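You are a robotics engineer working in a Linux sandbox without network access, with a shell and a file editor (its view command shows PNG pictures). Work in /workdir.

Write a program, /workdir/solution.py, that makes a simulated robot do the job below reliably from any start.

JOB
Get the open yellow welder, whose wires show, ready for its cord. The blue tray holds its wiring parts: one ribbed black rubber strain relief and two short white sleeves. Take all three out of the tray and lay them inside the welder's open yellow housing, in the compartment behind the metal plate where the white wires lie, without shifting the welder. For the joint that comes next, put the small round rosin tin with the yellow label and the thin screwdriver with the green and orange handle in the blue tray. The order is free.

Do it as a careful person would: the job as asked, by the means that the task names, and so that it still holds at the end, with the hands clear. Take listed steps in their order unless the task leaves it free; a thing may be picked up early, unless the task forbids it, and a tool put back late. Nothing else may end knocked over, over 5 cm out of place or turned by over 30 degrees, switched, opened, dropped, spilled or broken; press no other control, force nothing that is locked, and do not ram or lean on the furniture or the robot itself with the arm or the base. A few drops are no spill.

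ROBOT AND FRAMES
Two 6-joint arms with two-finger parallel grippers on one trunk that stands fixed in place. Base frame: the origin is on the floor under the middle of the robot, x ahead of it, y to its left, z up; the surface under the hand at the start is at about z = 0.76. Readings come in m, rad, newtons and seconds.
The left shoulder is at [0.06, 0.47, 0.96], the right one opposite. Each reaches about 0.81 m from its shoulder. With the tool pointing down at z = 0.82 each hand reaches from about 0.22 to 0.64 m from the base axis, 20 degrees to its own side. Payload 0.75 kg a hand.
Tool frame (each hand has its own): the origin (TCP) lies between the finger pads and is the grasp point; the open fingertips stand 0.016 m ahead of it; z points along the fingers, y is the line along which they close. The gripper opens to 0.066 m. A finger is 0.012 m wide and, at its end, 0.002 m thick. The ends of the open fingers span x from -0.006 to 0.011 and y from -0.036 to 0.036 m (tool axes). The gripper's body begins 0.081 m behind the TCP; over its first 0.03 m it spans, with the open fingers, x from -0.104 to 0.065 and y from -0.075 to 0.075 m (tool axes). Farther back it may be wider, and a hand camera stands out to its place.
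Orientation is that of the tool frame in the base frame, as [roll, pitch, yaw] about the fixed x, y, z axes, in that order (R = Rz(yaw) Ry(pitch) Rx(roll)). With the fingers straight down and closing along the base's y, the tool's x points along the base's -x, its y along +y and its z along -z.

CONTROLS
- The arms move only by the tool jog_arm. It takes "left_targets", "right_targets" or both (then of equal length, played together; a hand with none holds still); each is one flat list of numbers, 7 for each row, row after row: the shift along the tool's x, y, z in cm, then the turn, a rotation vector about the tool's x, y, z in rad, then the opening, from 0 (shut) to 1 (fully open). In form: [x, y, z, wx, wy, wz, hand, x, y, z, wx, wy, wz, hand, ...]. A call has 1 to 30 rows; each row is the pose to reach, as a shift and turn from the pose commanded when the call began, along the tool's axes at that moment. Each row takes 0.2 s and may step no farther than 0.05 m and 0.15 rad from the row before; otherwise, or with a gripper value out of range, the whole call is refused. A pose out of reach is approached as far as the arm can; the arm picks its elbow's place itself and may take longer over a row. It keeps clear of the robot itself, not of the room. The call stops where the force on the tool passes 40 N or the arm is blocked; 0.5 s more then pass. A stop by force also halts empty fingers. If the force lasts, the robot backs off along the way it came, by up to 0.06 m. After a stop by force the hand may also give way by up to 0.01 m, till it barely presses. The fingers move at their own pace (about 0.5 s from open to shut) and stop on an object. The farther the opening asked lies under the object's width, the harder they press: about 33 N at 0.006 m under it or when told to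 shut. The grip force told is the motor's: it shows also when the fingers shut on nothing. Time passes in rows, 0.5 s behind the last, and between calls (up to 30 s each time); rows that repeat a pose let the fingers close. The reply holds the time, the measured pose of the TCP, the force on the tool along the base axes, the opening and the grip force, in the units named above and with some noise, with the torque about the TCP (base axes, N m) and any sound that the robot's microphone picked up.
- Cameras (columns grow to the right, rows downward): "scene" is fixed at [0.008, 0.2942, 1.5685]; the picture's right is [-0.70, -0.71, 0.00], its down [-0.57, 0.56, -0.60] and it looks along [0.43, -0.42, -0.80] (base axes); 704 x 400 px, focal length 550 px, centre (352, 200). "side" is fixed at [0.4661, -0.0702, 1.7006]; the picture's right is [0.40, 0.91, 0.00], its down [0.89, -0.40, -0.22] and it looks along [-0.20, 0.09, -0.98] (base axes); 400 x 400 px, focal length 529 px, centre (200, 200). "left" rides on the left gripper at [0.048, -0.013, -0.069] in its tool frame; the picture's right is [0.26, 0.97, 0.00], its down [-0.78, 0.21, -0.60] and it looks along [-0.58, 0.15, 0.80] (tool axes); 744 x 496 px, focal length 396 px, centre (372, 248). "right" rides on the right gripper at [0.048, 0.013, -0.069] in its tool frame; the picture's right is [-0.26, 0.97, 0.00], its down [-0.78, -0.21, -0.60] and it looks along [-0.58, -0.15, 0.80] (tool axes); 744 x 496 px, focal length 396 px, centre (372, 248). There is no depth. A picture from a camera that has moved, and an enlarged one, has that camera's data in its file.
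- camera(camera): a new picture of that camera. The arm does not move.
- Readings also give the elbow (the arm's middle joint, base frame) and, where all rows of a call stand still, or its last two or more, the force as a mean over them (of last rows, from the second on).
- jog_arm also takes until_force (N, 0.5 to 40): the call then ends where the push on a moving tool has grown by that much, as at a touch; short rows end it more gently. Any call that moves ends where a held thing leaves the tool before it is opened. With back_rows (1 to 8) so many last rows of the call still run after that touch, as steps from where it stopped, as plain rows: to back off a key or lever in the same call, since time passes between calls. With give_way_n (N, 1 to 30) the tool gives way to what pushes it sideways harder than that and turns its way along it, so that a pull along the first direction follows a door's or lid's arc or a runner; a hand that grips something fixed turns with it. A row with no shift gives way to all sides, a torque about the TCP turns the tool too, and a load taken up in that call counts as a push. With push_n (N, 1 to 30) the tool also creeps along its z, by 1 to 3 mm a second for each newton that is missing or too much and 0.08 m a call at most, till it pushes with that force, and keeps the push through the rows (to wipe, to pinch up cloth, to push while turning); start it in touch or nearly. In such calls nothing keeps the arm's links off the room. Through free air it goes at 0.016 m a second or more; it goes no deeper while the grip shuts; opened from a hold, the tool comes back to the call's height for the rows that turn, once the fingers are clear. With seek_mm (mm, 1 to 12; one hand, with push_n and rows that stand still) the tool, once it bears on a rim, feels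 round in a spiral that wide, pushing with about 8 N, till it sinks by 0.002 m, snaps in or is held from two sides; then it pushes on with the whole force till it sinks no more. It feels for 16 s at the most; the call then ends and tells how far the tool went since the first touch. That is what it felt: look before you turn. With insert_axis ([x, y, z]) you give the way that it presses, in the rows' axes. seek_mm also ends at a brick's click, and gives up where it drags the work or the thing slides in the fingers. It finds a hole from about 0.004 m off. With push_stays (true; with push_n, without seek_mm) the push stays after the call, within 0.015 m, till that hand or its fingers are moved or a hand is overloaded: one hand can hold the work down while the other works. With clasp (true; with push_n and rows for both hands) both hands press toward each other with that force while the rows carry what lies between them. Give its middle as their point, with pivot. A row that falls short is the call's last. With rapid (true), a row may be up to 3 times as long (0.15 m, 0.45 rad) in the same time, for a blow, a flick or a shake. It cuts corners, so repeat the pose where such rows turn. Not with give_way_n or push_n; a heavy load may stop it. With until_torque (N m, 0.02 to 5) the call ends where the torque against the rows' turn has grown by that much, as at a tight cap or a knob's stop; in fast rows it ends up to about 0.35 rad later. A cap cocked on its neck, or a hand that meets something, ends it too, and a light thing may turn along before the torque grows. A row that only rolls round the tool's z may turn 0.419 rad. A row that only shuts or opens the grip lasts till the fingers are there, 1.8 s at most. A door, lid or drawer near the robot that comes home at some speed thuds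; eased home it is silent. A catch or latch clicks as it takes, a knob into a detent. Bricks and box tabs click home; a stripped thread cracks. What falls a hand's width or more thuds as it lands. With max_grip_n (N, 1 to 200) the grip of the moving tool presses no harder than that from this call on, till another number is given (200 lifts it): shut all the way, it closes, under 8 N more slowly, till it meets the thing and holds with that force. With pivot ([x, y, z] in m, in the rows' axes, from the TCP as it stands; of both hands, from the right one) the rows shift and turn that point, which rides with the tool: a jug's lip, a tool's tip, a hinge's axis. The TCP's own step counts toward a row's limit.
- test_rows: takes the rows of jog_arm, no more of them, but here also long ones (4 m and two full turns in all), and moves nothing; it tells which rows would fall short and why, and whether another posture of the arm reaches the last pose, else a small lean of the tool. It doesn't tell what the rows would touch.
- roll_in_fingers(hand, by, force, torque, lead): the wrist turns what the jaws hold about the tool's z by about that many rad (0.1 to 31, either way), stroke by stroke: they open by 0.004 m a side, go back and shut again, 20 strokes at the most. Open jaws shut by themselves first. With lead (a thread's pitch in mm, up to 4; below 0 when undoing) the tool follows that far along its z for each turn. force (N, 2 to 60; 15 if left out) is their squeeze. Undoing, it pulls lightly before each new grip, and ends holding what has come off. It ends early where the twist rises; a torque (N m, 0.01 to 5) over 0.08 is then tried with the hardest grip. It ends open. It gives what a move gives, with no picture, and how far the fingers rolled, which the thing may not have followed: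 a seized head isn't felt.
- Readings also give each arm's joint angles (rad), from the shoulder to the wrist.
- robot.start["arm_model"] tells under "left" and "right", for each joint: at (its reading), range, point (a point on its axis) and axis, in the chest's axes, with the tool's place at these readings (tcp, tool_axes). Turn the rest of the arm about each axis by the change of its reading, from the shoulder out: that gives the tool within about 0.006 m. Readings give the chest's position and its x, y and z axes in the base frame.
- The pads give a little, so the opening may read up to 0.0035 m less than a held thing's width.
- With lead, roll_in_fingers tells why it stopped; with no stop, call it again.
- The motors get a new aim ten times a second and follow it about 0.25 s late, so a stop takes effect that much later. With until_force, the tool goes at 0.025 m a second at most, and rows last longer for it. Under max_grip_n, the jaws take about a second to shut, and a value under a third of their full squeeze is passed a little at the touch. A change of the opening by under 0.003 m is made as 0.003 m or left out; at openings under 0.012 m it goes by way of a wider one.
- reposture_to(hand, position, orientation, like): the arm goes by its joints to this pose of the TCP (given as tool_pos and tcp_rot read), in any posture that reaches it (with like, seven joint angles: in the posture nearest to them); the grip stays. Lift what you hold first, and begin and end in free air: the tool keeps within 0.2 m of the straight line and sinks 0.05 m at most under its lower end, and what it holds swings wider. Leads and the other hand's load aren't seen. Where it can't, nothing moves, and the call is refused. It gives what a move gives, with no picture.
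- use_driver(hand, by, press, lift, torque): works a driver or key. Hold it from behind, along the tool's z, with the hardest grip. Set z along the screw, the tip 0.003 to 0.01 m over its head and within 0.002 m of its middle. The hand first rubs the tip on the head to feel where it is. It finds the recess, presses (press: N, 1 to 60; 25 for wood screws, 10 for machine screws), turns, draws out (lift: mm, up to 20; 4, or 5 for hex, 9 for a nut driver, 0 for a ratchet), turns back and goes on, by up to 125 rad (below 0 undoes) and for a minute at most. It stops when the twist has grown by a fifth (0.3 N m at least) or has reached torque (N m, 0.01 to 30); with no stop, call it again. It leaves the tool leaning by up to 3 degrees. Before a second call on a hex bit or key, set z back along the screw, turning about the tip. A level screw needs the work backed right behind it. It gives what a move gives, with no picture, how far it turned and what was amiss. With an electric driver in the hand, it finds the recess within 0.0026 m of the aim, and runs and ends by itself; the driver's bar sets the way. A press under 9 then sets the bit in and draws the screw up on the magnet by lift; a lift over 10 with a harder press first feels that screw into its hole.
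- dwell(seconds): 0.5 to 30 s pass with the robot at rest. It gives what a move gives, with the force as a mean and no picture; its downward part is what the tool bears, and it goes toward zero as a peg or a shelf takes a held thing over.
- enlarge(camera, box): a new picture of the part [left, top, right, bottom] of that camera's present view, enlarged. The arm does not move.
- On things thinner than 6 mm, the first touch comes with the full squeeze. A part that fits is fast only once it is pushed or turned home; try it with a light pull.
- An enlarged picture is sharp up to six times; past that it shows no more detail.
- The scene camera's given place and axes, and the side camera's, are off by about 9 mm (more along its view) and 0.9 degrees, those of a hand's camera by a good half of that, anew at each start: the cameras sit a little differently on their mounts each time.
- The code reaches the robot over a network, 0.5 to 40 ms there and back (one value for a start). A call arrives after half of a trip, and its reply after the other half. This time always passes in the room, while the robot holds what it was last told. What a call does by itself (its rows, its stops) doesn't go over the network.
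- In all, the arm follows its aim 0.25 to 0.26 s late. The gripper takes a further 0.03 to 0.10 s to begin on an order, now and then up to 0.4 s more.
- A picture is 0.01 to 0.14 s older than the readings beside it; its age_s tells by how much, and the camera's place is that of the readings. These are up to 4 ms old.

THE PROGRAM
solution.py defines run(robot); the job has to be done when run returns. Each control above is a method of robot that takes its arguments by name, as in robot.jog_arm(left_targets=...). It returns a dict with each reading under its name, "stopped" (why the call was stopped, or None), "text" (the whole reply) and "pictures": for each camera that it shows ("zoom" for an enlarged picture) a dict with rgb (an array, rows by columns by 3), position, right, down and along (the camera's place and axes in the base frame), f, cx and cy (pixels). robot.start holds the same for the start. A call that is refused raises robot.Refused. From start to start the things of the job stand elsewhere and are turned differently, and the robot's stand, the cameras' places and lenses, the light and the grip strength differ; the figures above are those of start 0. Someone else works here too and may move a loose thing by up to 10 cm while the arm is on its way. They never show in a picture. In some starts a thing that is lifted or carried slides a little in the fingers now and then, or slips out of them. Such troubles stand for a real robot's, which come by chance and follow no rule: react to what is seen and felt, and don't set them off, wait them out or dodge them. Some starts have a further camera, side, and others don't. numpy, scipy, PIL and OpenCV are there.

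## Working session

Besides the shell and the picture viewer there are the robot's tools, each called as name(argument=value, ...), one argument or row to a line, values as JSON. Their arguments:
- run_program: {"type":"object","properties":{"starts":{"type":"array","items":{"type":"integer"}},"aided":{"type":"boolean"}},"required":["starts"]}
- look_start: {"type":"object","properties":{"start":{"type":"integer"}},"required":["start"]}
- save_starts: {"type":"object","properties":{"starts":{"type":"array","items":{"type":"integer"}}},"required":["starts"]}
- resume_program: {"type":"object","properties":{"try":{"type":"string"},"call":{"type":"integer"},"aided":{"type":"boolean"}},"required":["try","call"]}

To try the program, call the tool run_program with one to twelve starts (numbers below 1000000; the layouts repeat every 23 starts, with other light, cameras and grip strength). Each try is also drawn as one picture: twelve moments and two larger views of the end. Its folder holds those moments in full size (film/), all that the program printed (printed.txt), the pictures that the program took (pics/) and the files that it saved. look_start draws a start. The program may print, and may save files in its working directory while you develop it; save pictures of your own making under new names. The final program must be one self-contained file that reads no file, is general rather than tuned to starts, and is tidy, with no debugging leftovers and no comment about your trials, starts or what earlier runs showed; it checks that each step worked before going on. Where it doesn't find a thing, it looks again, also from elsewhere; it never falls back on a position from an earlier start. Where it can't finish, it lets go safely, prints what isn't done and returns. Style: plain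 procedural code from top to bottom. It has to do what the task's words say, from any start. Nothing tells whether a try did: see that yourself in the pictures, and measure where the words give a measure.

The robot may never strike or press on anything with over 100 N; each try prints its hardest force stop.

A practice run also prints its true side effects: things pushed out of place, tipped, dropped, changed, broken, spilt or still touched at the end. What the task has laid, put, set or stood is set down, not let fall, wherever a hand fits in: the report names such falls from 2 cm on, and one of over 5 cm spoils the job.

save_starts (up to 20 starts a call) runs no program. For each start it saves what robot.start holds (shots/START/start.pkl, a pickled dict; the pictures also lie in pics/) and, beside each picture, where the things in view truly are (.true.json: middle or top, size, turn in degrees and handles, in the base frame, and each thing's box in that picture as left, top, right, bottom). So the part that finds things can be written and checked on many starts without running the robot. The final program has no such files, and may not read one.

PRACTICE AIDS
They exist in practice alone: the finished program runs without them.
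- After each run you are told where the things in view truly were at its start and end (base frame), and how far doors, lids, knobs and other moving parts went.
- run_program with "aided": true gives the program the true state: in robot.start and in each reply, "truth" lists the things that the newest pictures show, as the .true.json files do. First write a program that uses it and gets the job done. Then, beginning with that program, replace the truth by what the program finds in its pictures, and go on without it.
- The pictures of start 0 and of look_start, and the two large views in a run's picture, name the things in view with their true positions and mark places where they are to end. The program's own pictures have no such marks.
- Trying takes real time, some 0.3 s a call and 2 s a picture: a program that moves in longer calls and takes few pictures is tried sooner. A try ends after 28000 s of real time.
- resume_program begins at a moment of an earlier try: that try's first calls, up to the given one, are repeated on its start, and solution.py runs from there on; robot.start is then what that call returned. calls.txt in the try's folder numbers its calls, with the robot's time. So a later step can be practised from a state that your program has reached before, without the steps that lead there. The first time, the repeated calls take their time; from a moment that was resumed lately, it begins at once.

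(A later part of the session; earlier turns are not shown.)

```bash
cd /workdir && cat src/p5_job.py
```

```text
# ---------------------------------------------------------------- looking

def look(robot, arm, targets, turn=0.0, distance=0.24):
    """Close pictures of places on the table from two sides, beginning with the nearer side."""
    yaws = sorted(arm['side'] * (np.array([-1.7, 1.1]) + turn), key=lambda yaw: -np.vdot(pointing_down(yaw), arm['R']))
    poses = [viewing_pose(arm, np.r_[target[:2], TABLE + 0.015], distance, yaw)
             for yaw, order in zip(yaws, (-1, 1)) for target in targets[::order]]
    rise(robot, arm, TABLE + 0.085)
    arm['gap_asked'] = FULL_GAP
    return [snap(robot, arm) for pose in poses if pose is not None and travel(robot, arm, *pose)]


def arm_near(robot, arms, p):
    """The arm on the side of this place, with the other one cleared out of its way."""
    arm, other = arms if p[1] > -0.06 else arms[::-1]
    park(robot, other)
    return arm


def track(world, kind, views, centre, span):
    """Updates the pose of one of the large things. False if the views do not show it."""
    found = [locate(world[kind], views, world)] if kind in world else []
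    if not found or not is_seen(found[0]) or np.linalg.norm((found[0]['p'] - world[kind]['p'])[:2]) > 0.012:
        found = find(kind, views, world, np.r_[centre[:2], TABLE], span)
    if found:
        world[kind] = found[0]
    return bool(found)


def search(robot, arms, world, kind):
    """Looks for one of the large things where it was last, then over the whole work area."""
    places = [np.array([x, y, TABLE]) for y in (0.1, 0.3, -0.1, -0.3) for x in (0.33, 0.5)]
    if kind in world:
        places = sorted(places + [world[kind]['p']], key=lambda place: np.linalg.norm(place - world[kind]['p']))
    for place in places:
        for _ in range(2):
            if not track(world, kind, look(robot, arm_near(robot, arms, place), [place]), place, 0.15):
                break
            if np.linalg.norm((world[kind]['p'] - place)[:2]) < 0.04:
                return True
            place = world[kind]['p']
    return False


def inspect(robot, arms, world, turn, distance):
    """Fresh pictures of the tray and the welder, whose poses they update."""
    for _ in range(3):
        places = [world['tray']['p'], world['welder']['p']]
        views = look(robot, arm_near(robot, arms, places[1]), places, turn, distance)
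        for kind in ('tray', 'welder'):
            if not track(world, kind, views, world[kind]['p'], 0.15):
                search(robot, arms, world, kind)
        if np.abs(np.array(places) - [world['tray']['p'], world['welder']['p']]).max() < 0.03:
            break
    return views


def lost_parts(robot, arms, world, kinds):
    """Looks on the table around the tray and the welder for wiring parts of these kinds."""
    middle = (world['tray']['p'] + world['welder']['p']) / 2
    for offset in ([0, -0.08, 0], [0, 0.08, 0], [0.1, -0.08, 0], [0, -0.2, 0], [0, 0.2, 0]):
        views = look(robot, arm_near(robot, arms, middle + offset), [middle + offset], 0.5)
        for part in [part for kind in kinds for part in parts_on_table(views, world, kind, middle + offset)]:
            close = look(robot, arm_near(robot, arms, part['p']), [part['p']], 0.0, 0.2)
            found = parts_on_table(close, world, part['kind'], part['p'])
            if found:
                return found[:1]
    return []


# ---------------------------------------------------------------- picking up and setting down

def holds_something(arm):
    return arm['gap_asked'] == 0 and arm['gap'] > 0.0012


def hover(robot, arm, p, R, height):
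    """Comes to rest at this height straight over p."""
    spot = np.r_[p[:2], height]
    if not travel(robot, arm, spot + 0.012 * UP, R, height + 0.012 if holds_something(arm) else TABLE + 0.085):
        return False
    shift(robot, arm, spot + 0.005 * UP)
    home_in(robot, arm, spot)
    return np.linalg.norm(arm['p'] - spot) < 0.012


def lower(robot, arm, p, free=True):
    """Sinks to p in short stages, each of which corrects the one before, until something bears the tool."""
    stalls = 0
    while arm['p'][2] > p[2] + 0.0006 and stalls < 2:
        left = arm['p'][2] - p[2]
        stage = left if left < 0.005 else (left - 0.003) / np.ceil((left - 0.003) / 0.009)
        shift(robot, arm, p + (left - stage) * UP, 0.004, free or left > 0.008)
        stalls += arm['p'][2] - p[2] > left - 0.3 * stage


def withdraw(robot, arm):
    """Draws the fingers back along their own length, and up."""
    shift(robot, arm, arm['p'] - 0.02 * arm['R'][:, 2], 0.005, free=False)
    rise(robot, arm, TABLE + 0.085)


def still_there(thing, view):
    now = fit(thing, [view])
    along, across, _ = np.abs(to_local(thing, now['p']))
    turned = SHAPES[thing['kind']]['period'] and abs(wrap(now['yaw'] - thing['yaw'])) > 0.2
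    return now['match'] > 0.45 * thing['match'] and along < 0.008 and across < 0.0045 and not turned


def tries_at(world, thing, sort=None):
    """How often the hand has gone for a thing at this place, in all or by one sort of grasp or push."""
    return sum(np.linalg.norm(plan['thing']['p'] - thing['p']) < 0.004 and sort in (None, plan['sort'])
               for plan in world['tried'])


def choose(world, plans):
    return min(plans, key=lambda plan: plan['cost'] + 12 * tries_at(world, plan['thing'], plan['sort']))


def approach(robot, arm, world, plan, p):
    """Hovers over p. A last picture shows whether the thing is still there, unless two looks have agreed on that."""
    thing, known = plan['thing'], tries_at(world, plan['thing'])
    world['tried'].append(plan)
    if not np.isfinite(plan['cost']):
        return False
    rise(robot, arm, TABLE + 0.085)
    set_gap(robot, arm, plan['gap'])
    if not hover(robot, arm, p, plan['R'], max(TABLE + 0.035, p[2] + 0.02)):
        return False
    return known or still_there(thing, snap(robot, arm))


def push(robot, arm, world, plan):
    """Pushes a part along with the shut fingers."""
    if not approach(robot, arm, world, plan, plan['p']):
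        return
    lower(robot, arm, plan['p'], free=False)
    start = np.r_[plan['p'][:2], max(plan['p'][2], arm['p'][2] - 0.001)]
    if arm['p'][2] < plan['p'][2] + 0.005:
        stages = int(np.linalg.norm(plan['way']) / 0.012) + 1
        for share in np.arange(1, stages + 1) / stages:
            shift(robot, arm, start + share * plan['way'], 0.004, free=False)
        shift(robot, arm, arm['p'] - 0.004 * unit(plan['way']) + 0.002 * UP, free=False)
    withdraw(robot, arm)


def pick_up(robot, arm, world, grasp):
    """Grips and lifts a thing. Returns how it is held, or None with the hand empty and clear."""
    kind = grasp['thing']['kind']
    low = kind == 'sleeve'
    p = grasp['p'] - low * arm['deeper'] * UP
    if not approach(robot, arm, world, grasp, p - grasp['way']):
        return None
    lower(robot, arm, p - grasp['way'], free=not low)
    if grasp['way'].any():
        shift(robot, arm, p, 0.004, free=False)
    if arm['p'][2] < grasp['p'][2] + 0.004:
        pose = arm['p'], arm['R']
        set_gap(robot, arm, 0.0)
        if holds_something(arm) and 0.0003 < grasp['width'] - arm['gap'] < 0.007:
            shift(robot, arm, np.r_[arm['p'][:2], TABLE + CARRY_HEIGHTS[kind]], free=False)
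            if holds_something(arm):
                return held_by(grasp, *pose, arm['gap'] + PAD_GIVE)
        elif low and not holds_something(arm):
            arm['deeper'] = min(arm['deeper'] + 0.001, 0.003)
        set_gap(robot, arm, grasp['gap'])
    withdraw(robot, arm)
    return None


def set_down(robot, arm, world, held, plan):
    """Lays the held thing down as planned or, failing that, where it was. Returns its place, or None if it was lost."""
    for plan in (plan, held['back']):
        start = plan['p'] - plan['way']
        over = np.isfinite(plan['cost']) and hover(robot, arm, start, plan['R'], TABLE + CARRY_HEIGHTS[held['kind']])
        if holds_something(arm) and (over or plan is held['back']):
            lower(robot, arm, start, free=plan['way'].any())
        if not holds_something(arm) or over and arm['p'][2] < start[2] + 0.006:
            break
    for share in (0.5, 1.0):
        if holds_something(arm) and plan['way'].any():
            shift(robot, arm, start + share * plan['way'], 0.004)
    thing = let_go_at(held, world, arm['p'], arm['R']) if holds_something(arm) else None
    set_gap(robot, arm, held['release'])
    withdraw(robot, arm)
    return thing


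def let_go(robot, arm):
    """Lowers whatever the hand still holds until something bears it, and opens."""
    if holds_something(arm):
        lower(robot, arm, np.r_[arm['p'][:2], TABLE + 0.005], free=False)
        set_gap(robot, arm, min(arm['gap'] + 0.006, FULL_GAP))
        withdraw(robot, arm)


# ---------------------------------------------------------------- the job

CARRY_HEIGHTS = {'sleeve': 0.04, 'strain relief': 0.044, 'tin': 0.038, 'screwdriver': 0.068}
OUTLOOKS = [(0.0, 0.24), (0.6, 0.2), (-0.5, 0.2)]       # turn and distance of the views, for when a part is not seen


def move_part(robot, arms, world, parts):
    """Takes the handiest of the loose parts to the compartment, or first to where it is easier to grip."""
    arm, plans = arm_near(robot, arms, parts[0]['p']), []
    for part in parts:
        others = [other for other in parts if other is not part]
        own = [] if in_compartment(world, part['p']) else plan_grasps(arm, part, world, others)
        if in_housing(world, part['p']) or tries_at(world, part) > 1 or choose(world, own)['cost'] > 18:
            own += plan_pushes(arm, part, world, others)
        plans += [dict(plan, cost=plan['cost'] + 10 * (part['kind'] != 'sleeve'), others=others) for plan in own]
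    plan = choose(world, plans)
    if plan['sort'] == 'push':
        push(robot, arm, world, plan)
        return None
    held = pick_up(robot, arm, world, plan)
    if held is None:
        return None
    goal = plan_compartment(arm, held, world) if plan['sort'] == 'across' else {'cost': np.inf}
    if goal['cost'] > (100 if in_tray(world, plan['thing']['p'], 0.025) else 20):
        goal = plan_tray(arm, held, world, plan['others'])
    return set_down(robot, arm, world, held, goal)


def is_laid(world, part):
    """True for a part well inside the compartment, or for one just inside that a push has not moved."""
    limit = -0.025 if tries_at(world, part) else -0.016
    return in_housing(world, part['p']) and to_local(world['welder'], part['p'])[0] > limit


def lay_parts(robot, arms, world):
    """Lays the wiring parts in the welder's compartment. True once they are all there."""
    laid, outlook = dict.fromkeys(PARTS, 0), 0
    for _ in range(18):
        views = inspect(robot, arms, world, *OUTLOOKS[outlook])
        parts, inside = parts_in_tray(views, world), []
        for part in parts_in_housing(views, world):
            (inside if is_laid(world, part) else parts).append(part)
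        # Laid parts can hide each other, so one that was set down there counts until it is seen elsewhere.
        for kind, count in PARTS.items():
            laid[kind] = min(max(laid[kind], sum(part['kind'] == kind for part in inside)),
                             max(count - sum(part['kind'] == kind for part in parts), 0))
        missing = [kind for kind in PARTS if laid[kind] < PARTS[kind]]
        if not missing:
            return True
        if not parts and outlook + 1 < len(OUTLOOKS):
            outlook += 1
            continue
        parts, outlook = parts or lost_parts(robot, arms, world, missing), 0
        if not parts:
            break
        part = move_part(robot, arms, world, parts)
        if part is not None and in_compartment(world, part['p']):
            laid[part['kind']] += 1
            world['tried'].pop()
    return False


def is_stowed(world, kind):
    thing = world[kind]
    if kind == 'tin':
        return in_tray(world, thing['p'], 0.026)
    handle = to_world(thing, [-0.055, 0, 0])
    return in_tray(world, thing['p'], 0.003) and in_tray(world, handle) and handle[2] < TABLE + 0.021


def stow(robot, arms, world, kind):
    """Puts the tin or the screwdriver in the tray. True once it is seen there."""
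    for attempt in range(7):
        if not search(robot, arms, world, kind):
            return False
        arm = arm_near(robot, arms, world[kind]['p'])
        if not track(world, 'tray', look(robot, arm, [world['tray']['p']]), world['tray']['p'], 0.15):
            search(robot, arms, world, 'tray')
        if is_stowed(world, kind):
            return True
        if attempt < 6:
            held = pick_up(robot, arm, world, choose(world, plan_grasps(arm, world[kind], world, [])))
            if held is not None:
                world[kind] = set_down(robot, arm, world, held, plan_tray(arm, held, world, [])) or world[kind]
    return False


def get_ready(robot, arms, world):
    """Calibrates the arms and finds the large things. True if that worked and the tray and the welder are there."""
    views = []
    for arm in arms:
        park(robot, arm)
    for turn in (0.0, 0.25, -0.25):
        for arm in arms:
            views += survey(robot, arm, turn)
        if calibrate(arms, views):
            break
    else:
        return False
    for arm in arms:
        own = [view for view in views if view['arm'] is arm]
        arm['cast'], arm['white'] = colour_cast(own), white_level(own)
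    for kind in ('tray', 'welder', 'tin', 'screwdriver'):
        if not track(world, kind, views, WORK_AREA.mean(0), 0.5):
            search(robot, arms, world, kind)
    return 'tray' in world and 'welder' in world


def run(robot):
    arms, world = [make_arm(robot.start, hand) for hand in ('left', 'right')], {'tried': []}
    done = dict.fromkeys(['wiring parts', 'tin', 'screwdriver'], False)
    try:
        if get_ready(robot, arms, world):
            done['wiring parts'] = lay_parts(robot, arms, world)
            for kind in ('tin', 'screwdriver'):
                done[kind] = stow(robot, arms, world, kind)
            if done['tin']:
                done['tin'] = search(robot, arms, world, 'tin') and is_stowed(world, 'tin')
        else:
            print('The cameras do not show the table, the tray and the welder well enough.')
    except (robot.Refused, np.linalg.LinAlgError) as error:
        print('Stopped:', error)
    for arm in arms:
        let_go(robot, arm)
        park(robot, arm)
    undone = [name for name in done if not done[name]]
    print('Not in place: ' + ', '.join(undone) + '.' if undone else 'Done.')
```

```bash
cd /workdir && cat src/p3_vision.py
```

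```text
# ---------------------------------------------------------------- shapes of the things

def block(x0, x1, y0, y1, z0, z1):
    return np.array([[x, y, z] for x in (x0, x1) for y in (y0, y1) for z in (z0, z1)])


def rod(*sections):
    """Outline points of a round body along x, from (x, radius) sections."""
    angles = np.arange(12) * np.pi / 6
    return np.array([[x, radius * np.cos(a), radius * np.sin(a)] for x, radius in sections for a in angles])


def disc(*sections):
    """Outline points of an upright round body, from (z, radius) sections."""
    angles = np.arange(32) * np.pi / 16
    return np.array([[radius * np.cos(a), radius * np.sin(a), z] for z, radius in sections for a in angles])


def slab(half_x, half_y, radius, z):
    """Outline points of a level rectangle with round corners."""
    return np.array([[sx * (half_x - radius + radius * np.cos(a)), sy * (half_y - radius + radius * np.sin(a)), z]
                     for sx in (-1, 1) for sy in (-1, 1) for a in np.linspace(0, np.pi / 2, 4)])


def tilted(points):
    """Welder points, given from the plane of its rim, which rises toward the handle's end."""
    return np.asarray(points, float) @ rot([-0.12, 0, 0]).T + [0, 0, 0.0295]


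# Each shape is a list of convex pieces with their colour. The welder's origin lies under the middle of
# its compartment, with y toward the metal plate; its foot points along -x. The tray is long along x.
# The round things have their origin on their axis, 'rest' above what they lie on.
SHAPES = {
    'tray': {'needs': 0.5, 'period': np.pi, 'level': 0.018, 'cell': 0.002, 'rest': 0.0, 'pieces': [
        ('blue', np.vstack([slab(0.0655, 0.0455, 0.01, 0.025), slab(0.0645, 0.044, 0.008, 0.0)]))]},
    'welder': {'needs': 0.42, 'period': 2 * np.pi, 'level': 0.028, 'cell': 0.002, 'rest': 0.0, 'pieces': [
        ('yellow', tilted(np.r_[slab(0.0595, 0.0232, 0.004, 0.0), slab(0.056, 0.022, 0.004, -0.016)] - [0.029, 0, 0])),
        ('yellow', tilted(block(-0.0255, 0.0305, -0.0228, 0.025, -0.025, -0.002))),
        ('yellow', tilted([[0.017 * np.cos(a), y, -0.016 * np.sin(a)]
                           for y in (-0.122, -0.02) for a in np.linspace(0, np.pi, 7)]))], 'ignored': [
        tilted(block(-0.033, 0.033, 0.0235, 0.07, -0.02, 0.027)), tilted(block(-0.07, 0.018, -0.01, 0.01, 0.0, 0.0))]},
    'tin': {'needs': 0.55, 'period': 0.0, 'level': 0.021, 'cell': 0.002, 'rest': 0.0, 'pieces': [
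        ('pale', disc((0.006, 0.028), (0.015, 0.032), (0.023, 0.0323)))]},
    'screwdriver': {'needs': 0.4, 'period': 2 * np.pi, 'level': 0.0, 'cell': 0.001, 'rest': 0.007, 'pieces': [
        ('green', rod((-0.066, 0.006), (-0.058, 0.0078), (-0.04, 0.0075), (-0.025, 0.0055))),
        ('orange', rod((-0.024, 0.0055), (-0.005, 0.004))),
        ('pale', rod((-0.004, 0.002), (0.069, 0.0018)))]},
    'sleeve': {'needs': 0.45, 'period': np.pi, 'level': 0.0, 'cell': 0.0007, 'rest': 0.0025, 'pieces': [
        ('white', rod((-0.0125, 0.0025), (0.0125, 0.0025)))]},
    'strain relief': {'needs': 0.45, 'period': 2 * np.pi, 'level': 0.0, 'cell': 0.001, 'rest': 0.0075, 'pieces': [
        ('black', rod((-0.022, 0.0032), (0.002, 0.006), (0.007, 0.006))),
        ('black', rod((0.006, 0.0075), (0.009, 0.0075))),
        ('black', rod((0.009, 0.0038), (0.022, 0.0036)))]},
}
PARTS = {'sleeve': 2, 'strain relief': 1}
TRAY_FLOOR, TRAY_INSIDE = 0.0038, np.array([0.0625, 0.0425])
WORK_AREA = np.array([[0.2, -0.48], [0.62, 0.48]])


def thing_at(kind, p, yaw, pitch=0.0):
    return {'kind': kind, 'p': np.array(p, float), 'yaw': yaw, 'pitch': pitch}


def axes_of(thing):
    return rot([0, 0, thing['yaw']]) @ rot([0, -thing['pitch'], 0])


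def to_world(thing, points):
    return thing['p'] + np.asarray(points) @ axes_of(thing).T


def to_local(thing, points):
    return (np.asarray(points) - thing['p']) @ axes_of(thing)


# ---------------------------------------------------------------- finding the things

def ramp(values, low, high):
    return np.clip((values - low) / (high - low), 0, 1)


def colour_cast(views):
    """A camera's colour cast, from the dark grey mat."""
    pixels = np.vstack([view['rgb'][view['free'] > 0][::7] for view in views]).astype(float) + 1
    bright = pixels.mean(1)
    mat = (np.ptp(pixels, axis=1) < 0.35 * bright) & (bright < np.median(bright))
    cast = pixels[mat].mean(0)
    return (cast / cast.mean() / [0.98, 0.98, 1.04]).astype(np.float32)


def white_level(views):
    """The value at which a camera's pictures are saturated."""
    return float(np.median([np.percentile(cv2.GaussianBlur(view['rgb'], (0, 0), 1.5).max(2), 99.95) for view in views]))


def colour(view, name):
    """How well each pixel fits a colour, from -1 to 1, and 0 on the fingers."""
    if 'colours' not in view:
        rgb = cv2.GaussianBlur(view['rgb'].astype(np.float32), (0, 0), 0.7) * (255 / view['arm']['white'])
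        clipped = ramp(rgb.min(2), 215, 245)[..., None]
        r, g, b = np.moveaxis(rgb / (view['arm']['cast'] * (1 - clipped) + clipped), 2, 0)
        top, low = np.maximum(np.maximum(r, g), b) + 8, np.minimum(np.minimum(r, g), b)
        mat = min(np.percentile(low[view['free'] > 0], 25), 70) + 6
        blue = ramp((b - r) / top, 0.11, 0.21) * ramp((b - g) / top, -0.02, 0.04)
        yellow = ramp((np.minimum(r, g) - b) / top, 0.15, 0.29) * ramp(g / r.clip(1), 0.6, 0.72)
        yellow *= ramp(top / mat, 1.6, 2.1)
        yellow = np.maximum(yellow, ramp(rgb[..., :2].min(2), 190, 220) * ramp(rgb[..., 0] - rgb[..., 2], -14, -4))
        cool = np.minimum(b - r, rgb[..., 2] - rgb[..., 0])
        neutral = (1 - ramp(cool / top, 0.07, 0.17)) * (1 - ramp((r - b) / top, 0.17, 0.31))
        # The black rubber differs from the black mat by its glints and edges.
        without_glints = cv2.morphologyEx(low, cv2.MORPH_OPEN, np.ones((5, 5)))
        edges = cv2.morphologyEx(cv2.GaussianBlur(g, (0, 0), 0.8), cv2.MORPH_GRADIENT, np.ones((3, 3)))
        edges = cv2.morphologyEx(edges, cv2.MORPH_CLOSE, np.ones((7, 7)))
        dark = (1 - ramp(b - r, 24, 44)) * (1 - ramp(r - b, 40, 75)) * (1 - ramp(without_glints, 120, 170))
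        rough = ramp(edges - np.percentile(edges[view['free'] > 0], 25), 2.5, 6.5)
        shares = {
            'blue': np.maximum(blue, 0.5 * clipped[..., 0]), 'yellow': yellow,
            'white': neutral * ramp(low, 90, 130), 'black': dark * rough,
            'pale': (1 - blue) * ramp(top / mat, 1.7, 2.3) * (1 - ramp((r - b) / top, 0.3, 0.45)),
            'green': ramp((g - r) / top, 0.12, 0.24) * ramp((g - b) / top, -0.02, 0.05),
            'orange': ramp((r - b) / top, 0.2, 0.35) * ramp((r - g) / top, 0.06, 0.16)}
        view['colours'] = {key: np.where(view['free'] > 0, 2 * share - 1, 0).astype(np.float32)
                           for key, share in shares.items()}
    return view['colours'][name]


def paint(shape, outlines):
    """Mask of the union of the convex hulls of these sets of pixels."""
    mask = np.zeros(shape, np.uint8)
    for outline in outlines:
        cv2.fillConvexPoly(mask, cv2.convexHull((outline * 16).round().astype(np.int32)), 1, shift=4)
    return mask


def candidates(kind, views, z, low, high, allowed):
    """The allowed poses between the corners low and high at which the views, seen from above, best show a shape."""
    shape = SHAPES[kind]
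    cell, pieces = shape['cell'], shape['pieces']
    radius = int(max(np.linalg.norm(points[:, :2], axis=1).max() for _, points in pieces) / cell) + 6
    corner, size = low - radius * cell, tuple(((high - low) / cell).astype(int) + 2 * radius)
    maps = {}
    for name in {name for name, _ in pieces}:
        seen = [from_above(view, colour(view, name), corner, cell, size, z + shape['level']) for view in views]
        maps[name] = sum(image * mask for image, mask in seen) / np.maximum(sum(mask for _, mask in seen), 1)
    best, yaws = np.full(size, -9.0, np.float32), np.zeros(size)
    for yaw in np.arange(0, max(shape['period'], 0.01), min(0.26, 6.0 / radius)):
        score = 0
        for name, image in maps.items():
            inside = paint((2 * radius + 1,) * 2, [(points @ rot([0, 0, yaw]).T)[:, 1::-1] / cell + radius
                                                   for own, points in pieces if own == name])
            around = cv2.dilate(inside, np.ones((11, 11))) - cv2.dilate(inside, np.ones((3, 3)))
            template = (inside / inside.sum() - around / around.sum()) / 2 / len(maps)
            score = score + cv2.filter2D(image.astype(np.float32), -1, template, borderType=cv2.BORDER_CONSTANT)
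        yaws[score > best] = yaw
        best = np.maximum(best, score)
    best, yaws, found = best[radius:-radius, radius:-radius].copy(), yaws[radius:-radius, radius:-radius], []
    rows, columns = np.indices(best.shape) * cell
    best[~allowed(np.stack([low[0] + rows, low[1] + columns, z + 0 * rows], -1))] = -9
    while len(found) < (5 if kind in PARTS else 2) and best.max() > 0.3:
        i, j = np.unravel_index(best.argmax(), best.shape)
        found.append(thing_at(kind, [*(low + cell * np.array([i, j])), z], yaws[i, j]))
        for along in np.linspace(-0.7, 0.7, 9) * radius:
            centre = np.array([i, j]) + along * heading(yaws[i, j])[:2]
            cv2.circle(best, centre[::-1].astype(int).tolist(), radius // 4, -9, -1)
    return found


def outlines(thing, view):
    """The thing's silhouette in a picture: a part of the picture, and a mask in it for each colour."""
    shape = SHAPES[thing['kind']]
    pieces = [(name, project(view, to_world(thing, points)).clip(-2000, 2000)) for name, points in shape['pieces']]
    pixels, size = np.vstack([pixels for _, pixels in pieces]), np.array(view['free'].shape[::-1])
    low = np.clip(pixels.min(0) - 14, 0, size - 2).astype(int)
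    high = np.clip(pixels.max(0) + 15, low + 1, size).astype(int)
    ignored = paint((high - low)[::-1], [project(view, to_world(thing, points)).clip(-2000, 2000) - low
                                         for points in shape.get('ignored', [])])
    masks = {name: paint(ignored.shape, [pixels - low for own, pixels in pieces if own == name]) & ~ignored
             for name in {name for name, _ in pieces}}
    return (slice(low[1], high[1]), slice(low[0], high[0])), masks


def overlap(thing, views):
    return sum(float(np.vdot(colour(view, name)[part], mask)) for view in views
               for part, masks in [outlines(thing, view)] for name, mask in masks.items())


def fit(thing, views, leaning=False):
    """The pose near a guess at which the shape covers its colours best. A leaning thing may also rise and pitch."""
    kind, shape = thing['kind'], SHAPES[thing['kind']]
    radius = max(np.linalg.norm(points[:, :2], axis=1).max() for _, points in shape['pieces'])
    ways = np.diag([1.0, 1.0, 1.0, 1.5 / radius, 1.5 / radius])[[True, True, leaning, shape['period'] > 0, leaning]]
    pose, step, best = np.r_[thing['p'], thing['yaw'], thing['pitch']], 2 * shape['cell'], overlap(thing, views)
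    while step > 0.00015:
        nearby = pose + step * np.vstack([ways, -ways])
        scores = [overlap(thing_at(kind, other[:3], *other[3:]), views) for other in nearby]
        if max(scores) > best:
            pose, best = nearby[np.argmax(scores)], max(scores)
        else:
            step /= 2
    return rate(thing_at(kind, pose[:3], wrap(pose[3]), pose[4]), views)


def rate(thing, views):
    """Adds how much better a thing's colours fit inside its outline than around it, and the most of it in view."""
    corners = np.vstack([points for _, points in SHAPES[thing['kind']]['pieces']])
    inner, sums = to_world(thing, (corners + corners[:, None]).reshape(-1, 3) / 2), np.zeros(4)
    thing['seen'] = 0.0
    for view in views:
        part, masks = outlines(thing, view)
        free = view['free'][part] > 0
        for name, mask in masks.items():
            around = (cv2.dilate(mask, np.ones((21, 21))) - cv2.dilate(mask, np.ones((7, 7)))) * free
            share = (colour(view, name)[part] + 1) / 2
            sums += np.vdot(share, mask * free), (mask * free).sum(), np.vdot(share, around), around.sum()
        columns, rows = np.clip(project(view, inner), -1, view['free'].shape[::-1]).astype(int).T + 1
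        thing['seen'] = max(thing['seen'], np.mean(np.pad(view['free'], 1)[rows, columns] > 0))
    thing['match'] = sums[0] / max(sums[1], 1) - sums[2] / max(sums[3], 1)
    return thing


def is_seen(thing):
    return thing['match'] > SHAPES[thing['kind']]['needs'] and thing['seen'] > 0.6


def in_tray(world, points, margin=0.0):
    return (np.abs(to_local(world['tray'], points)[..., :2]) < TRAY_INSIDE - margin).all(-1)


def in_housing(world, points):
    x, y, _ = np.moveaxis(to_local(world['welder'], points), -1, 0)
    return (np.abs(x + 0.029) < 0.058) & (np.abs(y) < 0.0215)


def in_compartment(world, point):
    return in_housing(world, point) and to_local(world['welder'], point)[0] > -0.021


def support(world, points):
    """Height of the table, or of the floor or rim of the tray or the housing, under these points."""
    height = np.full(np.shape(points)[:-1], TABLE)
    if 'tray' in world:
        height = np.where(in_tray(world, points, -0.0025), TABLE + 0.025, height)
        height = np.where(in_tray(world, points), TABLE + TRAY_FLOOR, height)
    if 'welder' in world:
        x, y, _ = np.moveaxis(to_local(world['welder'], points), -1, 0)
        floor = TABLE + np.where(x < -0.025, 0.0145, 0.0097) - 0.12 * y
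        height = np.where(in_housing(world, points), floor, height)
    return height


def on_free_table(world, points):
    """True where the points lie beside the large things, short of the clutter on the bench behind the welder."""
    x, y, _ = np.moveaxis(to_local(world['welder'], points), -1, 0)
    covered = (np.abs(x) < np.where(y > 0, 0.037, 0.018)) & (np.abs(y - 0.028) < 0.152)
    covered |= (np.abs(x + 0.029) < 0.061) & (np.abs(y) < 0.025) | in_tray(world, points, -0.005)
    loose = balls_of([world[kind] for kind in ('tin', 'screwdriver') if kind in world])
    near, _ = cKDTree(loose[:, :2]).query(points[..., :2])
    return ~covered & (near > 0.009) & (x < 0.04)


def in_work_area(points):
    return ((points[..., :2] > WORK_AREA[0]) & (points[..., :2] < WORK_AREA[1])).all(-1)


def locate(guess, views, world):
    """Fits a thing at the height of what it lies on. The screwdriver is too long to lie flat in the tray."""
    kind, p = guess['kind'], guess['p']
    if kind == 'screwdriver' and 'tray' in world and in_tray(world, to_world(guess, [-0.035, 0, 0]), -0.005):
        return fit(thing_at(kind, [*p[:2], TABLE + 0.02], guess['yaw'], 0.15), views, leaning=True)
    level = TABLE if kind in ('tray', 'welder', 'screwdriver') else support(world, p)
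    thing = fit(thing_at(kind, [*p[:2], level + SHAPES[kind]['rest']], guess['yaw']), views)
    if kind in PARTS and in_housing(world, p):
        leaning = fit(thing, views, leaning=True)
        if abs(leaning['p'][2] - thing['p'][2] - 0.002) < 0.005 and abs(leaning['pitch']) < 0.45:
            return leaning
    return thing


def find(kind, views, world, centre, span, allowed=in_work_area):
    """The things of a kind that the views show at allowed places within span of the centre, the best match first."""
    shape, found = SHAPES[kind], []
    low, high = np.maximum(centre[:2] - span, WORK_AREA[0]), np.minimum(centre[:2] + span, WORK_AREA[1])
    for guess in candidates(kind, views, centre[2] + shape['rest'], low, high, allowed):
        thing = locate(guess, views, world)
        if shape['period'] > np.pi and kind != 'screwdriver':
            thing = max(thing, fit(dict(thing, yaw=thing['yaw'] + np.pi), views), key=lambda way: way['match'])
        if is_seen(thing) and allowed(thing['p'] + np.clip(guess['p'] - thing['p'], -0.003, 0.003)):
            found.append(thing)
    found.sort(key=lambda thing: -thing['match'])
    apart = [0.016, 0.0035] if kind == 'sleeve' else 0.025
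    return [thing for i, thing in enumerate(found)
            if all((np.abs(to_local(other, thing['p'])[:2]) > apart).any() for other in found[:i])]


def through(view, rim, kind):
    """The view with all blanked but what it shows through an opening with this rim. Glare hides a sleeve."""
    free = view['free'] * paint(view['free'].shape, [project(view, rim).clip(-2000, 2000)])
    if kind == 'sleeve':
        size = int(0.014 * view['K'][0, 0] / np.linalg.norm(rim.mean(0) - view['place']))
        glare = cv2.morphologyEx((colour(view, 'white') > -0.6).astype(np.uint8), cv2.MORPH_OPEN,
                                 cv2.getStructuringElement(cv2.MORPH_ELLIPSE, (size, size)))
        free[cv2.dilate(glare, np.ones((5, 5))) > 0] = 0
    return dict(view, free=free, colours={name: colour(view, name) * (free > 0) for name in ('white', 'black')})


def parts_in_tray(views, world):
    tray = world['tray']
    rim, middle = to_world(tray, slab(*TRAY_INSIDE, 0.006, 0.025)), tray['p'] + TRAY_FLOOR * UP
    parts = []
    for kind in PARTS:
        parts += find(kind, [through(view, rim, kind) for view in views], world, middle, 0.075, partial(in_tray, world))
    return [part for part in parts if not is_glint(part, parts)]


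def parts_in_housing(views, world):
    """The wiring parts in the welder's foot and compartment, as far as they can be told from its wires."""
    welder, parts = world['welder'], []
    rim = to_world(welder, tilted(slab(0.0575, 0.021, 0.003, 0.0) - [0.029, 0, 0]))
    for kind in PARTS:
        inner = [through(view, rim, kind) for view in views]
        found = find(kind, inner, world, to_world(welder, [-0.029, 0, 0.013]), 0.065, partial(in_housing, world))
        parts += [part for part in found if part['match'] > 0.5 and stands_out(part, inner)]
    return [part for part in parts if not is_glint(part, parts)
            and (to_local(welder, part['p'])[0] < -0.009 or abs(np.sin(part['yaw'] - welder['yaw'])) < 0.7)]


def parts_on_table(views, world, kind, centre):
    """Wiring parts on the free table. Two views must agree, as things beyond its edge can look alike."""
    parts = find(kind, views, world, np.r_[centre[:2], TABLE], 0.13, partial(on_free_table, world))
    return [part for part in parts if stands_out(part, views)
            and sum(is_seen(rate(dict(part), [view])) for view in views) > 1]


def stands_out(part, views):
    """False for what is rather a piece of a long edge or stripe."""
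    length = np.ptp(BALLS[part['kind']][:, 0]) + 0.006
    beyond = [rate(dict(part, p=to_world(part, [way * length, 0, 0])), views) for way in (-1, 1)]
    return max(thing['match'] for thing in beyond) < 0.6 * part['match']


def is_glint(part, parts):
    """True for a sleeve that is rather the shine along the strain relief."""
    return part['kind'] == 'sleeve' and any(
        (np.abs(to_local(other, part['p'])[:2]) < [0.02, 0.0045]).all() for other in parts if other['kind'] != 'sleeve')
```

```bash
cd /workdir && cat src/p1_arm.py; cat dev/x3d.py
```

```text
"""Lays the wiring parts in the open welder, then the rosin tin and the screwdriver in the tray.

Lengths are in metres. Both arms first calibrate themselves with their own cameras; after that all
poses are in one frame, in which the table top lies at z = TABLE. A tool pose (p, R) is the point
between the fingertips and the tool's axes.
"""
from functools import partial

import cv2
import numpy as np
from scipy.spatial import cKDTree
from scipy.spatial.transform import Rotation

TABLE = 0.76
JOINTS = [0, 1, 3, 4, 5, 6]             # the readings hold a seventh, unused entry
FULL_GAP = 0.066
PAD_GIVE = 0.002                        # the gap reads this much less than a held thing's width
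OVERSHOOT = 0.004                       # opening fingers swing this far past their aim
TIP = np.array([0.003, 0.0, 0.016])     # between the fingertips, from the TCP
UP = np.array([0.0, 0.0, 1.0])
MAX_STRETCH = 0.95                      # in a straighter arm the joints' friction reads as an overload


# ---------------------------------------------------------------- geometry

def rot(vector):
    return cv2.Rodrigues(np.asarray(vector, float))[0]


def rotvec(matrix):
    return Rotation.from_matrix(matrix).as_rotvec()


def unit(vector):
    return np.asarray(vector, float) / np.linalg.norm(vector)


def heading(yaw):
    return np.array([np.cos(yaw), np.sin(yaw), 0.0])


def wrap(angle, period=2 * np.pi):
    return (angle + period / 2) % period - period / 2


def pointing_down(yaw=0.0, lean=0.0, roll=0.0):
    """Tool axes with the fingers down. The camera looks toward yaw, and lean swings the tips that way."""
    return Rotation.from_euler('xyz', np.stack(np.broadcast_arrays(roll, np.pi - lean, yaw), -1)).as_matrix()


# ---------------------------------------------------------------- kinematics

def forward(arm, q):
    """Position, axes and Jacobian of the tool at the joint angles q."""
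    turn, shift, points, axes = np.eye(3), np.zeros(3), [], []
    for point, axis, angle in zip(arm['points'], arm['axes'], q - arm['at']):
        points.append(turn @ point + shift)
        axes.append(turn @ axis)
        step = rot(axis * angle)
        shift = shift + turn @ (point - step @ point)
        turn = turn @ step
    p, axes = turn @ arm['tip'] + shift, np.array(axes)
    return p, turn @ arm['tool'], np.vstack([np.cross(axes, p - np.array(points)).T, axes.T])


def inverse(arm, p, R, seed):
    """Joint angles near seed that put the tool at p, R; None if there are none."""
    q = np.array(seed, float)
    for _ in range(30):
        p_now, R_now, J = forward(arm, q)
        error = np.r_[p - p_now, rotvec(R @ R_now.T)]
        if np.abs(error).max() < 2e-6:
            return q
        step = np.linalg.solve(J.T @ J + 1e-6 * np.eye(6), J.T @ error)
        q = np.clip(q + step * min(1.0, 0.4 / np.abs(step).max()), *arm['range'].T)
    return None


def stretch(arm, p, R):
    """How far the wrist is from the shoulder, as a share of the straight arm's length."""
    return np.linalg.norm(p + R @ arm['wrist'] - arm['points'][1], axis=-1) / arm['length']


def posture(arm, p, R):
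    """Joint angles for a pose with the elbow up and every joint clear of its limits, or None."""
    shoulder, wrist = arm['points'][1], p + R @ arm['wrist']
    if not 0.4 < stretch(arm, p, R) < MAX_STRETCH:
        return None
    seed = np.array([0.0, 0.6, 1.2, 0.0, 1.3, 0.0])
    bearing = np.arctan2(*(wrist - shoulder)[1::-1])
    seed[0] = bearing * arm['axes'][0, 2]
    _, R_seed, J = forward(arm, seed)
    twist = (R_seed.T @ R)[:2, :2]
    seed[5] = np.arctan2(twist[1, 0] - twist[0, 1], np.trace(twist)) * (J[3:, 5] @ R_seed[:, 2])
    q = inverse(arm, p, R, seed)
    if q is None or abs(q[3]) > 1.4 or not 0.3 < q[4] < 1.9 or abs(q[5]) > 2.85:
        return None
    return q


def make_arm(start, hand):
    model, picture = start['arm_model'][hand], start['pictures'][hand]
    chest = np.array([0.0, 0.0, start['chest position'][2]])
    points = np.array(model['point'])[JOINTS] + chest
    tool = Rotation.from_matrix(np.array(model['tool_axes']).T).as_matrix()
    tip = np.array(model['tcp']) + chest + tool @ TIP
    p, R = read_pose(start, hand)
    arm = {
        'hand': hand, 'side': 1 if hand == 'left' else -1, 'points': points, 'tip': tip, 'tool': tool,
        'axes': np.array([unit(axis) for axis in np.array(model['axis'])[JOINTS]]),
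        'at': np.array(model['at'])[JOINTS], 'range': np.array(model['range'])[JOINTS],
        'wrist': tool.T @ (points[4] - tip),
        'length': np.linalg.norm(points[2] - points[1]) + np.linalg.norm(points[4] - points[2]),
        'eye': R.T @ (picture['position'] - p), 'eye_axes': R.T @ picture_axes(picture),
        'offsets': np.zeros(6), 'mount': np.zeros(6), 'lift': 0.0, 'gap_asked': FULL_GAP, 'deeper': 0.0005,
        # Friction holds a moving joint behind its command by sag + or - slack. Both are tracked.
        'band': np.array([[0, 2.5], [-13, 19], [2, 8], [0, 3], [-3, 3], [0, 3]]) * 1e-3,
        'band_cov': np.array([np.diag(np.square(s)) for s in
                              [[1.5, 1], [8, 5], [6, 2], [2, 1], [3, 1], [2, 1]]]) * 1e-6,
    }
    take_readings(arm, start)
    arm['command'], arm['in_step'] = arm['motors'].copy(), False
    return arm


def read_pose(reply, hand):
    R = Rotation.from_euler('xyz', reply[hand + '_tcp_rot']).as_matrix()
    return reply[hand + '_tool_pos'] + R @ TIP, R


def picture_axes(picture):
    return Rotation.from_matrix(np.c_[picture['right'], picture['down'], picture['along']]).as_matrix()


def take_readings(arm, reply):
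    hand = arm['hand']
    coarse = np.array(reply[hand + '_joint angles'])[JOINTS]
    p, R = read_pose(reply, hand)
    fine = inverse(arm, p + arm['lift'] * UP, R, coarse)
    arm['motors'] = coarse if fine is None else fine
    arm['p'], arm['R'], _ = forward(arm, arm['motors'] + arm['offsets'])
    arm['gap'], arm['grip'] = reply[hand + '_finger_gap'], reply[hand + '_grasp_force']


# ---------------------------------------------------------------- motion

def play(robot, arm, commands, **options):
    """Sends joint commands as rows of jog_arm. False if the arm was stopped on the way."""
    commands = list(commands)
    while commands:
        p0, R0, _ = forward(arm, arm['command'])
        rows, last, p_last, R_last = [], arm['command'], p0, R0
        while commands and len(rows) < 30 * 7:
            for parts in range(1, 50):
                q = last + (commands[0] - last) / parts
                p, R, _ = forward(arm, q)
                if np.linalg.norm(p - p_last) < 0.045 and np.linalg.norm(rotvec(R_last.T @ R)) < 0.14:
                    break
            if parts == 1:
                commands.pop(0)
            shift = R0.T @ (p - R @ TIP - p0) + TIP
            rows += [*(100 * shift), *rotvec(R0.T @ R), np.clip(arm['gap_asked'] / FULL_GAP, 0, 1)]
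            last, p_last, R_last = q, p, R
        reply = robot.jog_arm(**{arm['hand'] + '_targets': [float(x) for x in rows]}, **options)
        take_readings(arm, reply)
        if reply['stopped'] or 'out of reach' in reply['text']:
            arm['command'], arm['in_step'] = arm['motors'].copy(), False
            return False
        arm['command'] = last
    return True


def get_in_step(robot, arm):
    """Commands the present posture by its absolute value, as rows are relative and a stop resets their origin."""
    if not arm['in_step']:
        q = arm['motors'] + arm['band'][:, 0]
        p, R, _ = forward(arm, q)
        try:
            take_readings(arm, robot.reposture_to(
                hand=arm['hand'], position=(p - R @ TIP - arm['lift'] * UP).tolist(),
                orientation=Rotation.from_matrix(R).as_euler('xyz').tolist(), like=np.insert(q, 2, 0.0).tolist()))
            arm['command'], arm['in_step'] = q, True
        except robot.Refused:
            pass


def learn_friction(arm, directions, travel):
    """Kalman update of each joint's sag and slack from where it came to rest."""
    drifts, noises = [0.002, 0.015, 0.015, 0.004, 0.004, 0.004], [0.0012, 0.002, 0.003, 0.004, 0.004, 0.004]
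    lags = arm['command'] - arm['motors']
    for band, cov, way, lag, drift, noise in zip(arm['band'], arm['band_cov'], directions, lags, drifts, noises):
        cov[0, 0] += drift ** 2 * (0.005 + min(travel, 0.4) ** 2)
        if way:
            h = np.array([1.0, way])
            gain = cov @ h / (h @ cov @ h + noise ** 2)
            band += gain * np.clip(lag - h @ band, -0.012, 0.012)
            band[1] = max(band[1], 0.001)
            cov -= np.outer(gain, h @ cov)


def follow(robot, arm, path, free):
    """Follows true joint angles, leading each joint by its friction. Only free moves teach the friction."""
    get_in_step(robot, arm)
    lead, commands, directions = arm['command'] - arm['motors'], [], np.zeros(6)
    for before, after in zip(path, path[1:]):
        turning = np.abs(after - before) > 0.0007
        directions = np.where(turning, np.sign(after - before), directions)
        idle = np.where([0, 1, 1, 0, 0, 0], lead, arm['band'][:, 0])
        needed = np.where(turning, arm['band'][:, 0] + directions * arm['band'][:, 1], idle)
        if np.abs(needed - lead).max() > 0.012 and (not commands or np.abs(after - before).max() < 0.04):
            commands += [before - arm['offsets'] + lead + share * (needed - lead) for share in (0.5, 0.8)]
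        lead = needed
        commands.append(after - arm['offsets'] + lead)
    arrived = play(robot, arm, commands + commands[-1:])
    if arrived and free and arm['in_step']:
        learn_friction(arm, directions * turning, np.abs(path[-1] - path[0]).max())
    return arrived


def joint_path(arm, waypoints, step):
    """True joint angles along straight lines through the waypoints, or None if one is out of reach."""
    path, p0 = [arm['motors'] + arm['offsets']], arm['p']
    for p, R in waypoints:
        q0, q1 = path[-1], posture(arm, p, R)
        if q1 is None:
            q1 = inverse(arm, p, R, q0)
            if q1 is None or q1[2] < 0.45:
                return None
        count = int(max(1, np.ceil(np.linalg.norm(p - p0) / step), np.ceil(np.abs(q1 - q0).max() / 0.11)))
        for share in np.arange(1, count + 1) / count:
            blend = q0 + (q1 - q0) * share
            q = inverse(arm, p0 + (p - p0) * share, forward(arm, blend)[1], blend)
            path.append(blend if q is None or q[2] < 0.45 else q)
        p0 = p
    return path


def move(robot, arm, waypoints, step=0.03, free=True):
    """Moves the tool along straight lines through (p, R) waypoints, going on once after a stop."""
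    path = joint_path(arm, waypoints, step)
    if path is None:
        return False
    if follow(robot, arm, path, free):
        return True
    here = arm['motors'] + arm['offsets']
    nearest = np.argmin(np.linalg.norm(np.array(path) - here, axis=1))
    return follow(robot, arm, [here] + path[min(nearest + 1, len(path) - 1):], free)


def shift(robot, arm, p, step=0.006, free=True):
    """Brings the fingertips to a near point with the three large joints, as the wrist's joints stick and slip."""
    for _ in range(2):
        path, p0 = [arm['motors'] + arm['offsets']], arm['p']
        count = int(np.linalg.norm(p - p0) / step) + 1
        for share in np.arange(1, count + 1) / count:
            q = path[-1].copy()
            for _ in range(3):
                p_now, _, J = forward(arm, q)
                q[:3] += np.linalg.solve(J[:3, :3], p0 + (p - p0) * share - p_now)
            path.append(q)
        if follow(robot, arm, path, free):
            return True
    return False


def home_in(robot, arm, p, drop=0.003, tries=3):
    """Corrects the fingertips' place over p in free air, sinking a little each time so the shoulder keeps its way."""
    for _ in range(tries):
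        if np.linalg.norm((arm['p'] - p)[:2]) < 0.0012:
            break
        shift(robot, arm, np.r_[p[:2], max(p[2], arm['p'][2] - drop)])


def set_gap(robot, arm, gap):
    """Moves the fingers, with the shoulder eased off so that they do not drag. They shut softly, then firmly."""
    eased = arm['motors'] + arm['band'][:, 0] - [0, 0.6 * arm['band'][1, 1], 0, 0, 0, 0]
    if abs(eased - arm['command'])[1] > 0.01:
        play(robot, arm, [(arm['command'] + eased) / 2, eased])
    arm['gap_asked'] = gap
    for force in (6, 25) if gap == 0 else (200,):
        play(robot, arm, [arm['command']] * 3, max_grip_n=force)
    if gap == 0 and arm['grip'] < 15:
        play(robot, arm, [arm['command']] * 3, max_grip_n=18)
    elif gap > 0 and abs(arm['gap'] - gap) > 0.0015:
        play(robot, arm, [arm['command']])


def rise(robot, arm, height):
    """Lifts the tool to at least this height, drawing it toward the shoulder where the reach needs that."""
    if arm['p'][2] < height - 0.002:
        inward = unit((arm['points'][1] - arm['p']) * [1, 1, 0])
        for back in np.arange(0, 0.08, 0.01):
            p = np.r_[arm['p'][:2], height] + back * inward
            if stretch(arm, p, arm['R']) < MAX_STRETCH + 0.005:
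                break
        move(robot, arm, [(p, arm['R'])])


def travel(robot, arm, p, R, height=TABLE + 0.085):
    """Goes to a pose by rising to at least this height, crossing over and coming down."""
    rise(robot, arm, height)
    return move(robot, arm, [(np.r_[p[:2], height], R)] * int(p[2] < height) + [(p, R)])


def park(robot, arm):
    p = np.array([0.32, 0.33 * arm['side'], 1.0])
    if np.linalg.norm(arm['p'] - p) > 0.03:
        travel(robot, arm, p, pointing_down(-0.4 * arm['side']), TABLE + 0.12)

# ---- practice only: own drops and awkward places
RNG=[]; DROPS={}
_hover=hover
def hover(robot,arm,p,R,h):
    import sys
    f=sys._getframe(1)
    if f.f_code.co_name=='set_down' and holds_something(arm):
        kind=f.f_locals['held']['kind']
        if DROPS.get(kind):
            s=DROPS[kind].pop(0)
            Rm=arm['R']@rot(rotvec(arm['R'].T@R)*s); pm=np.r_[(arm['p']+(p-arm['p'])*s)[:2],h+0.012]
            travel(robot,arm,pm,Rm,h+0.012)
            arm['gap_asked']=min(arm['gap']+0.01,FULL_GAP); play(robot,arm,[arm['command']]*4); arm['gap_asked']=0; play(robot,arm,[arm['command']]*4)
            print('   DROP',kind,round(s,2),len(LOG)-1)
    return _hover(robot,arm,p,R,h)
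_lay=lay_parts
def lay_parts(robot,arms,world):
    rng=np.random.default_rng(int(abs(robot.start['left_wrist_force'][0]*1000+robot.start['left_tool_pos'][2]*1e4)))
    if MODE=='drop':
        DROPS.update({'sleeve':list(rng.uniform(0.25,0.9,2)),'strain relief':[rng.uniform(0.25,0.9)],'tin':[rng.uniform(0.2,0.95)],'screwdriver':[rng.uniform(0.3,1)]})
    else:
        arm=arms[0]; goal=np.array([rng.choice([0.055,0.058,0.06]),rng.choice([-1,1])*rng.choice([0.005,0.016,0.022,0.028])])
        for axis in (1,0):
            views=inspect(robot,arms,world,0,0.24); parts=parts_in_tray(views,world)
            part=max([p for p in parts if p['kind']=='sleeve'],key=lambda p:abs(to_local(world['tray'],p['p'])[0]))
            loc=to_local(world['tray'],part['p']); d=np.zeros(3); d[axis]=(goal*[np.sign(loc[0]),1])[axis]-loc[axis]
            if abs(d[axis])>0.004: push(robot,arm,world,plan_push(arm,part,world,[p for p in parts if p is not part],axes_of(world['tray'])@d))
        print('   CORNER',mm(goal),[mm(to_local(_truth('tray')[0],s['p'])) for s in _truth('sleeve')],len(LOG)-1); world['tried']=[]
    return _lay(robot,arms,world)
MODE='drop'
```

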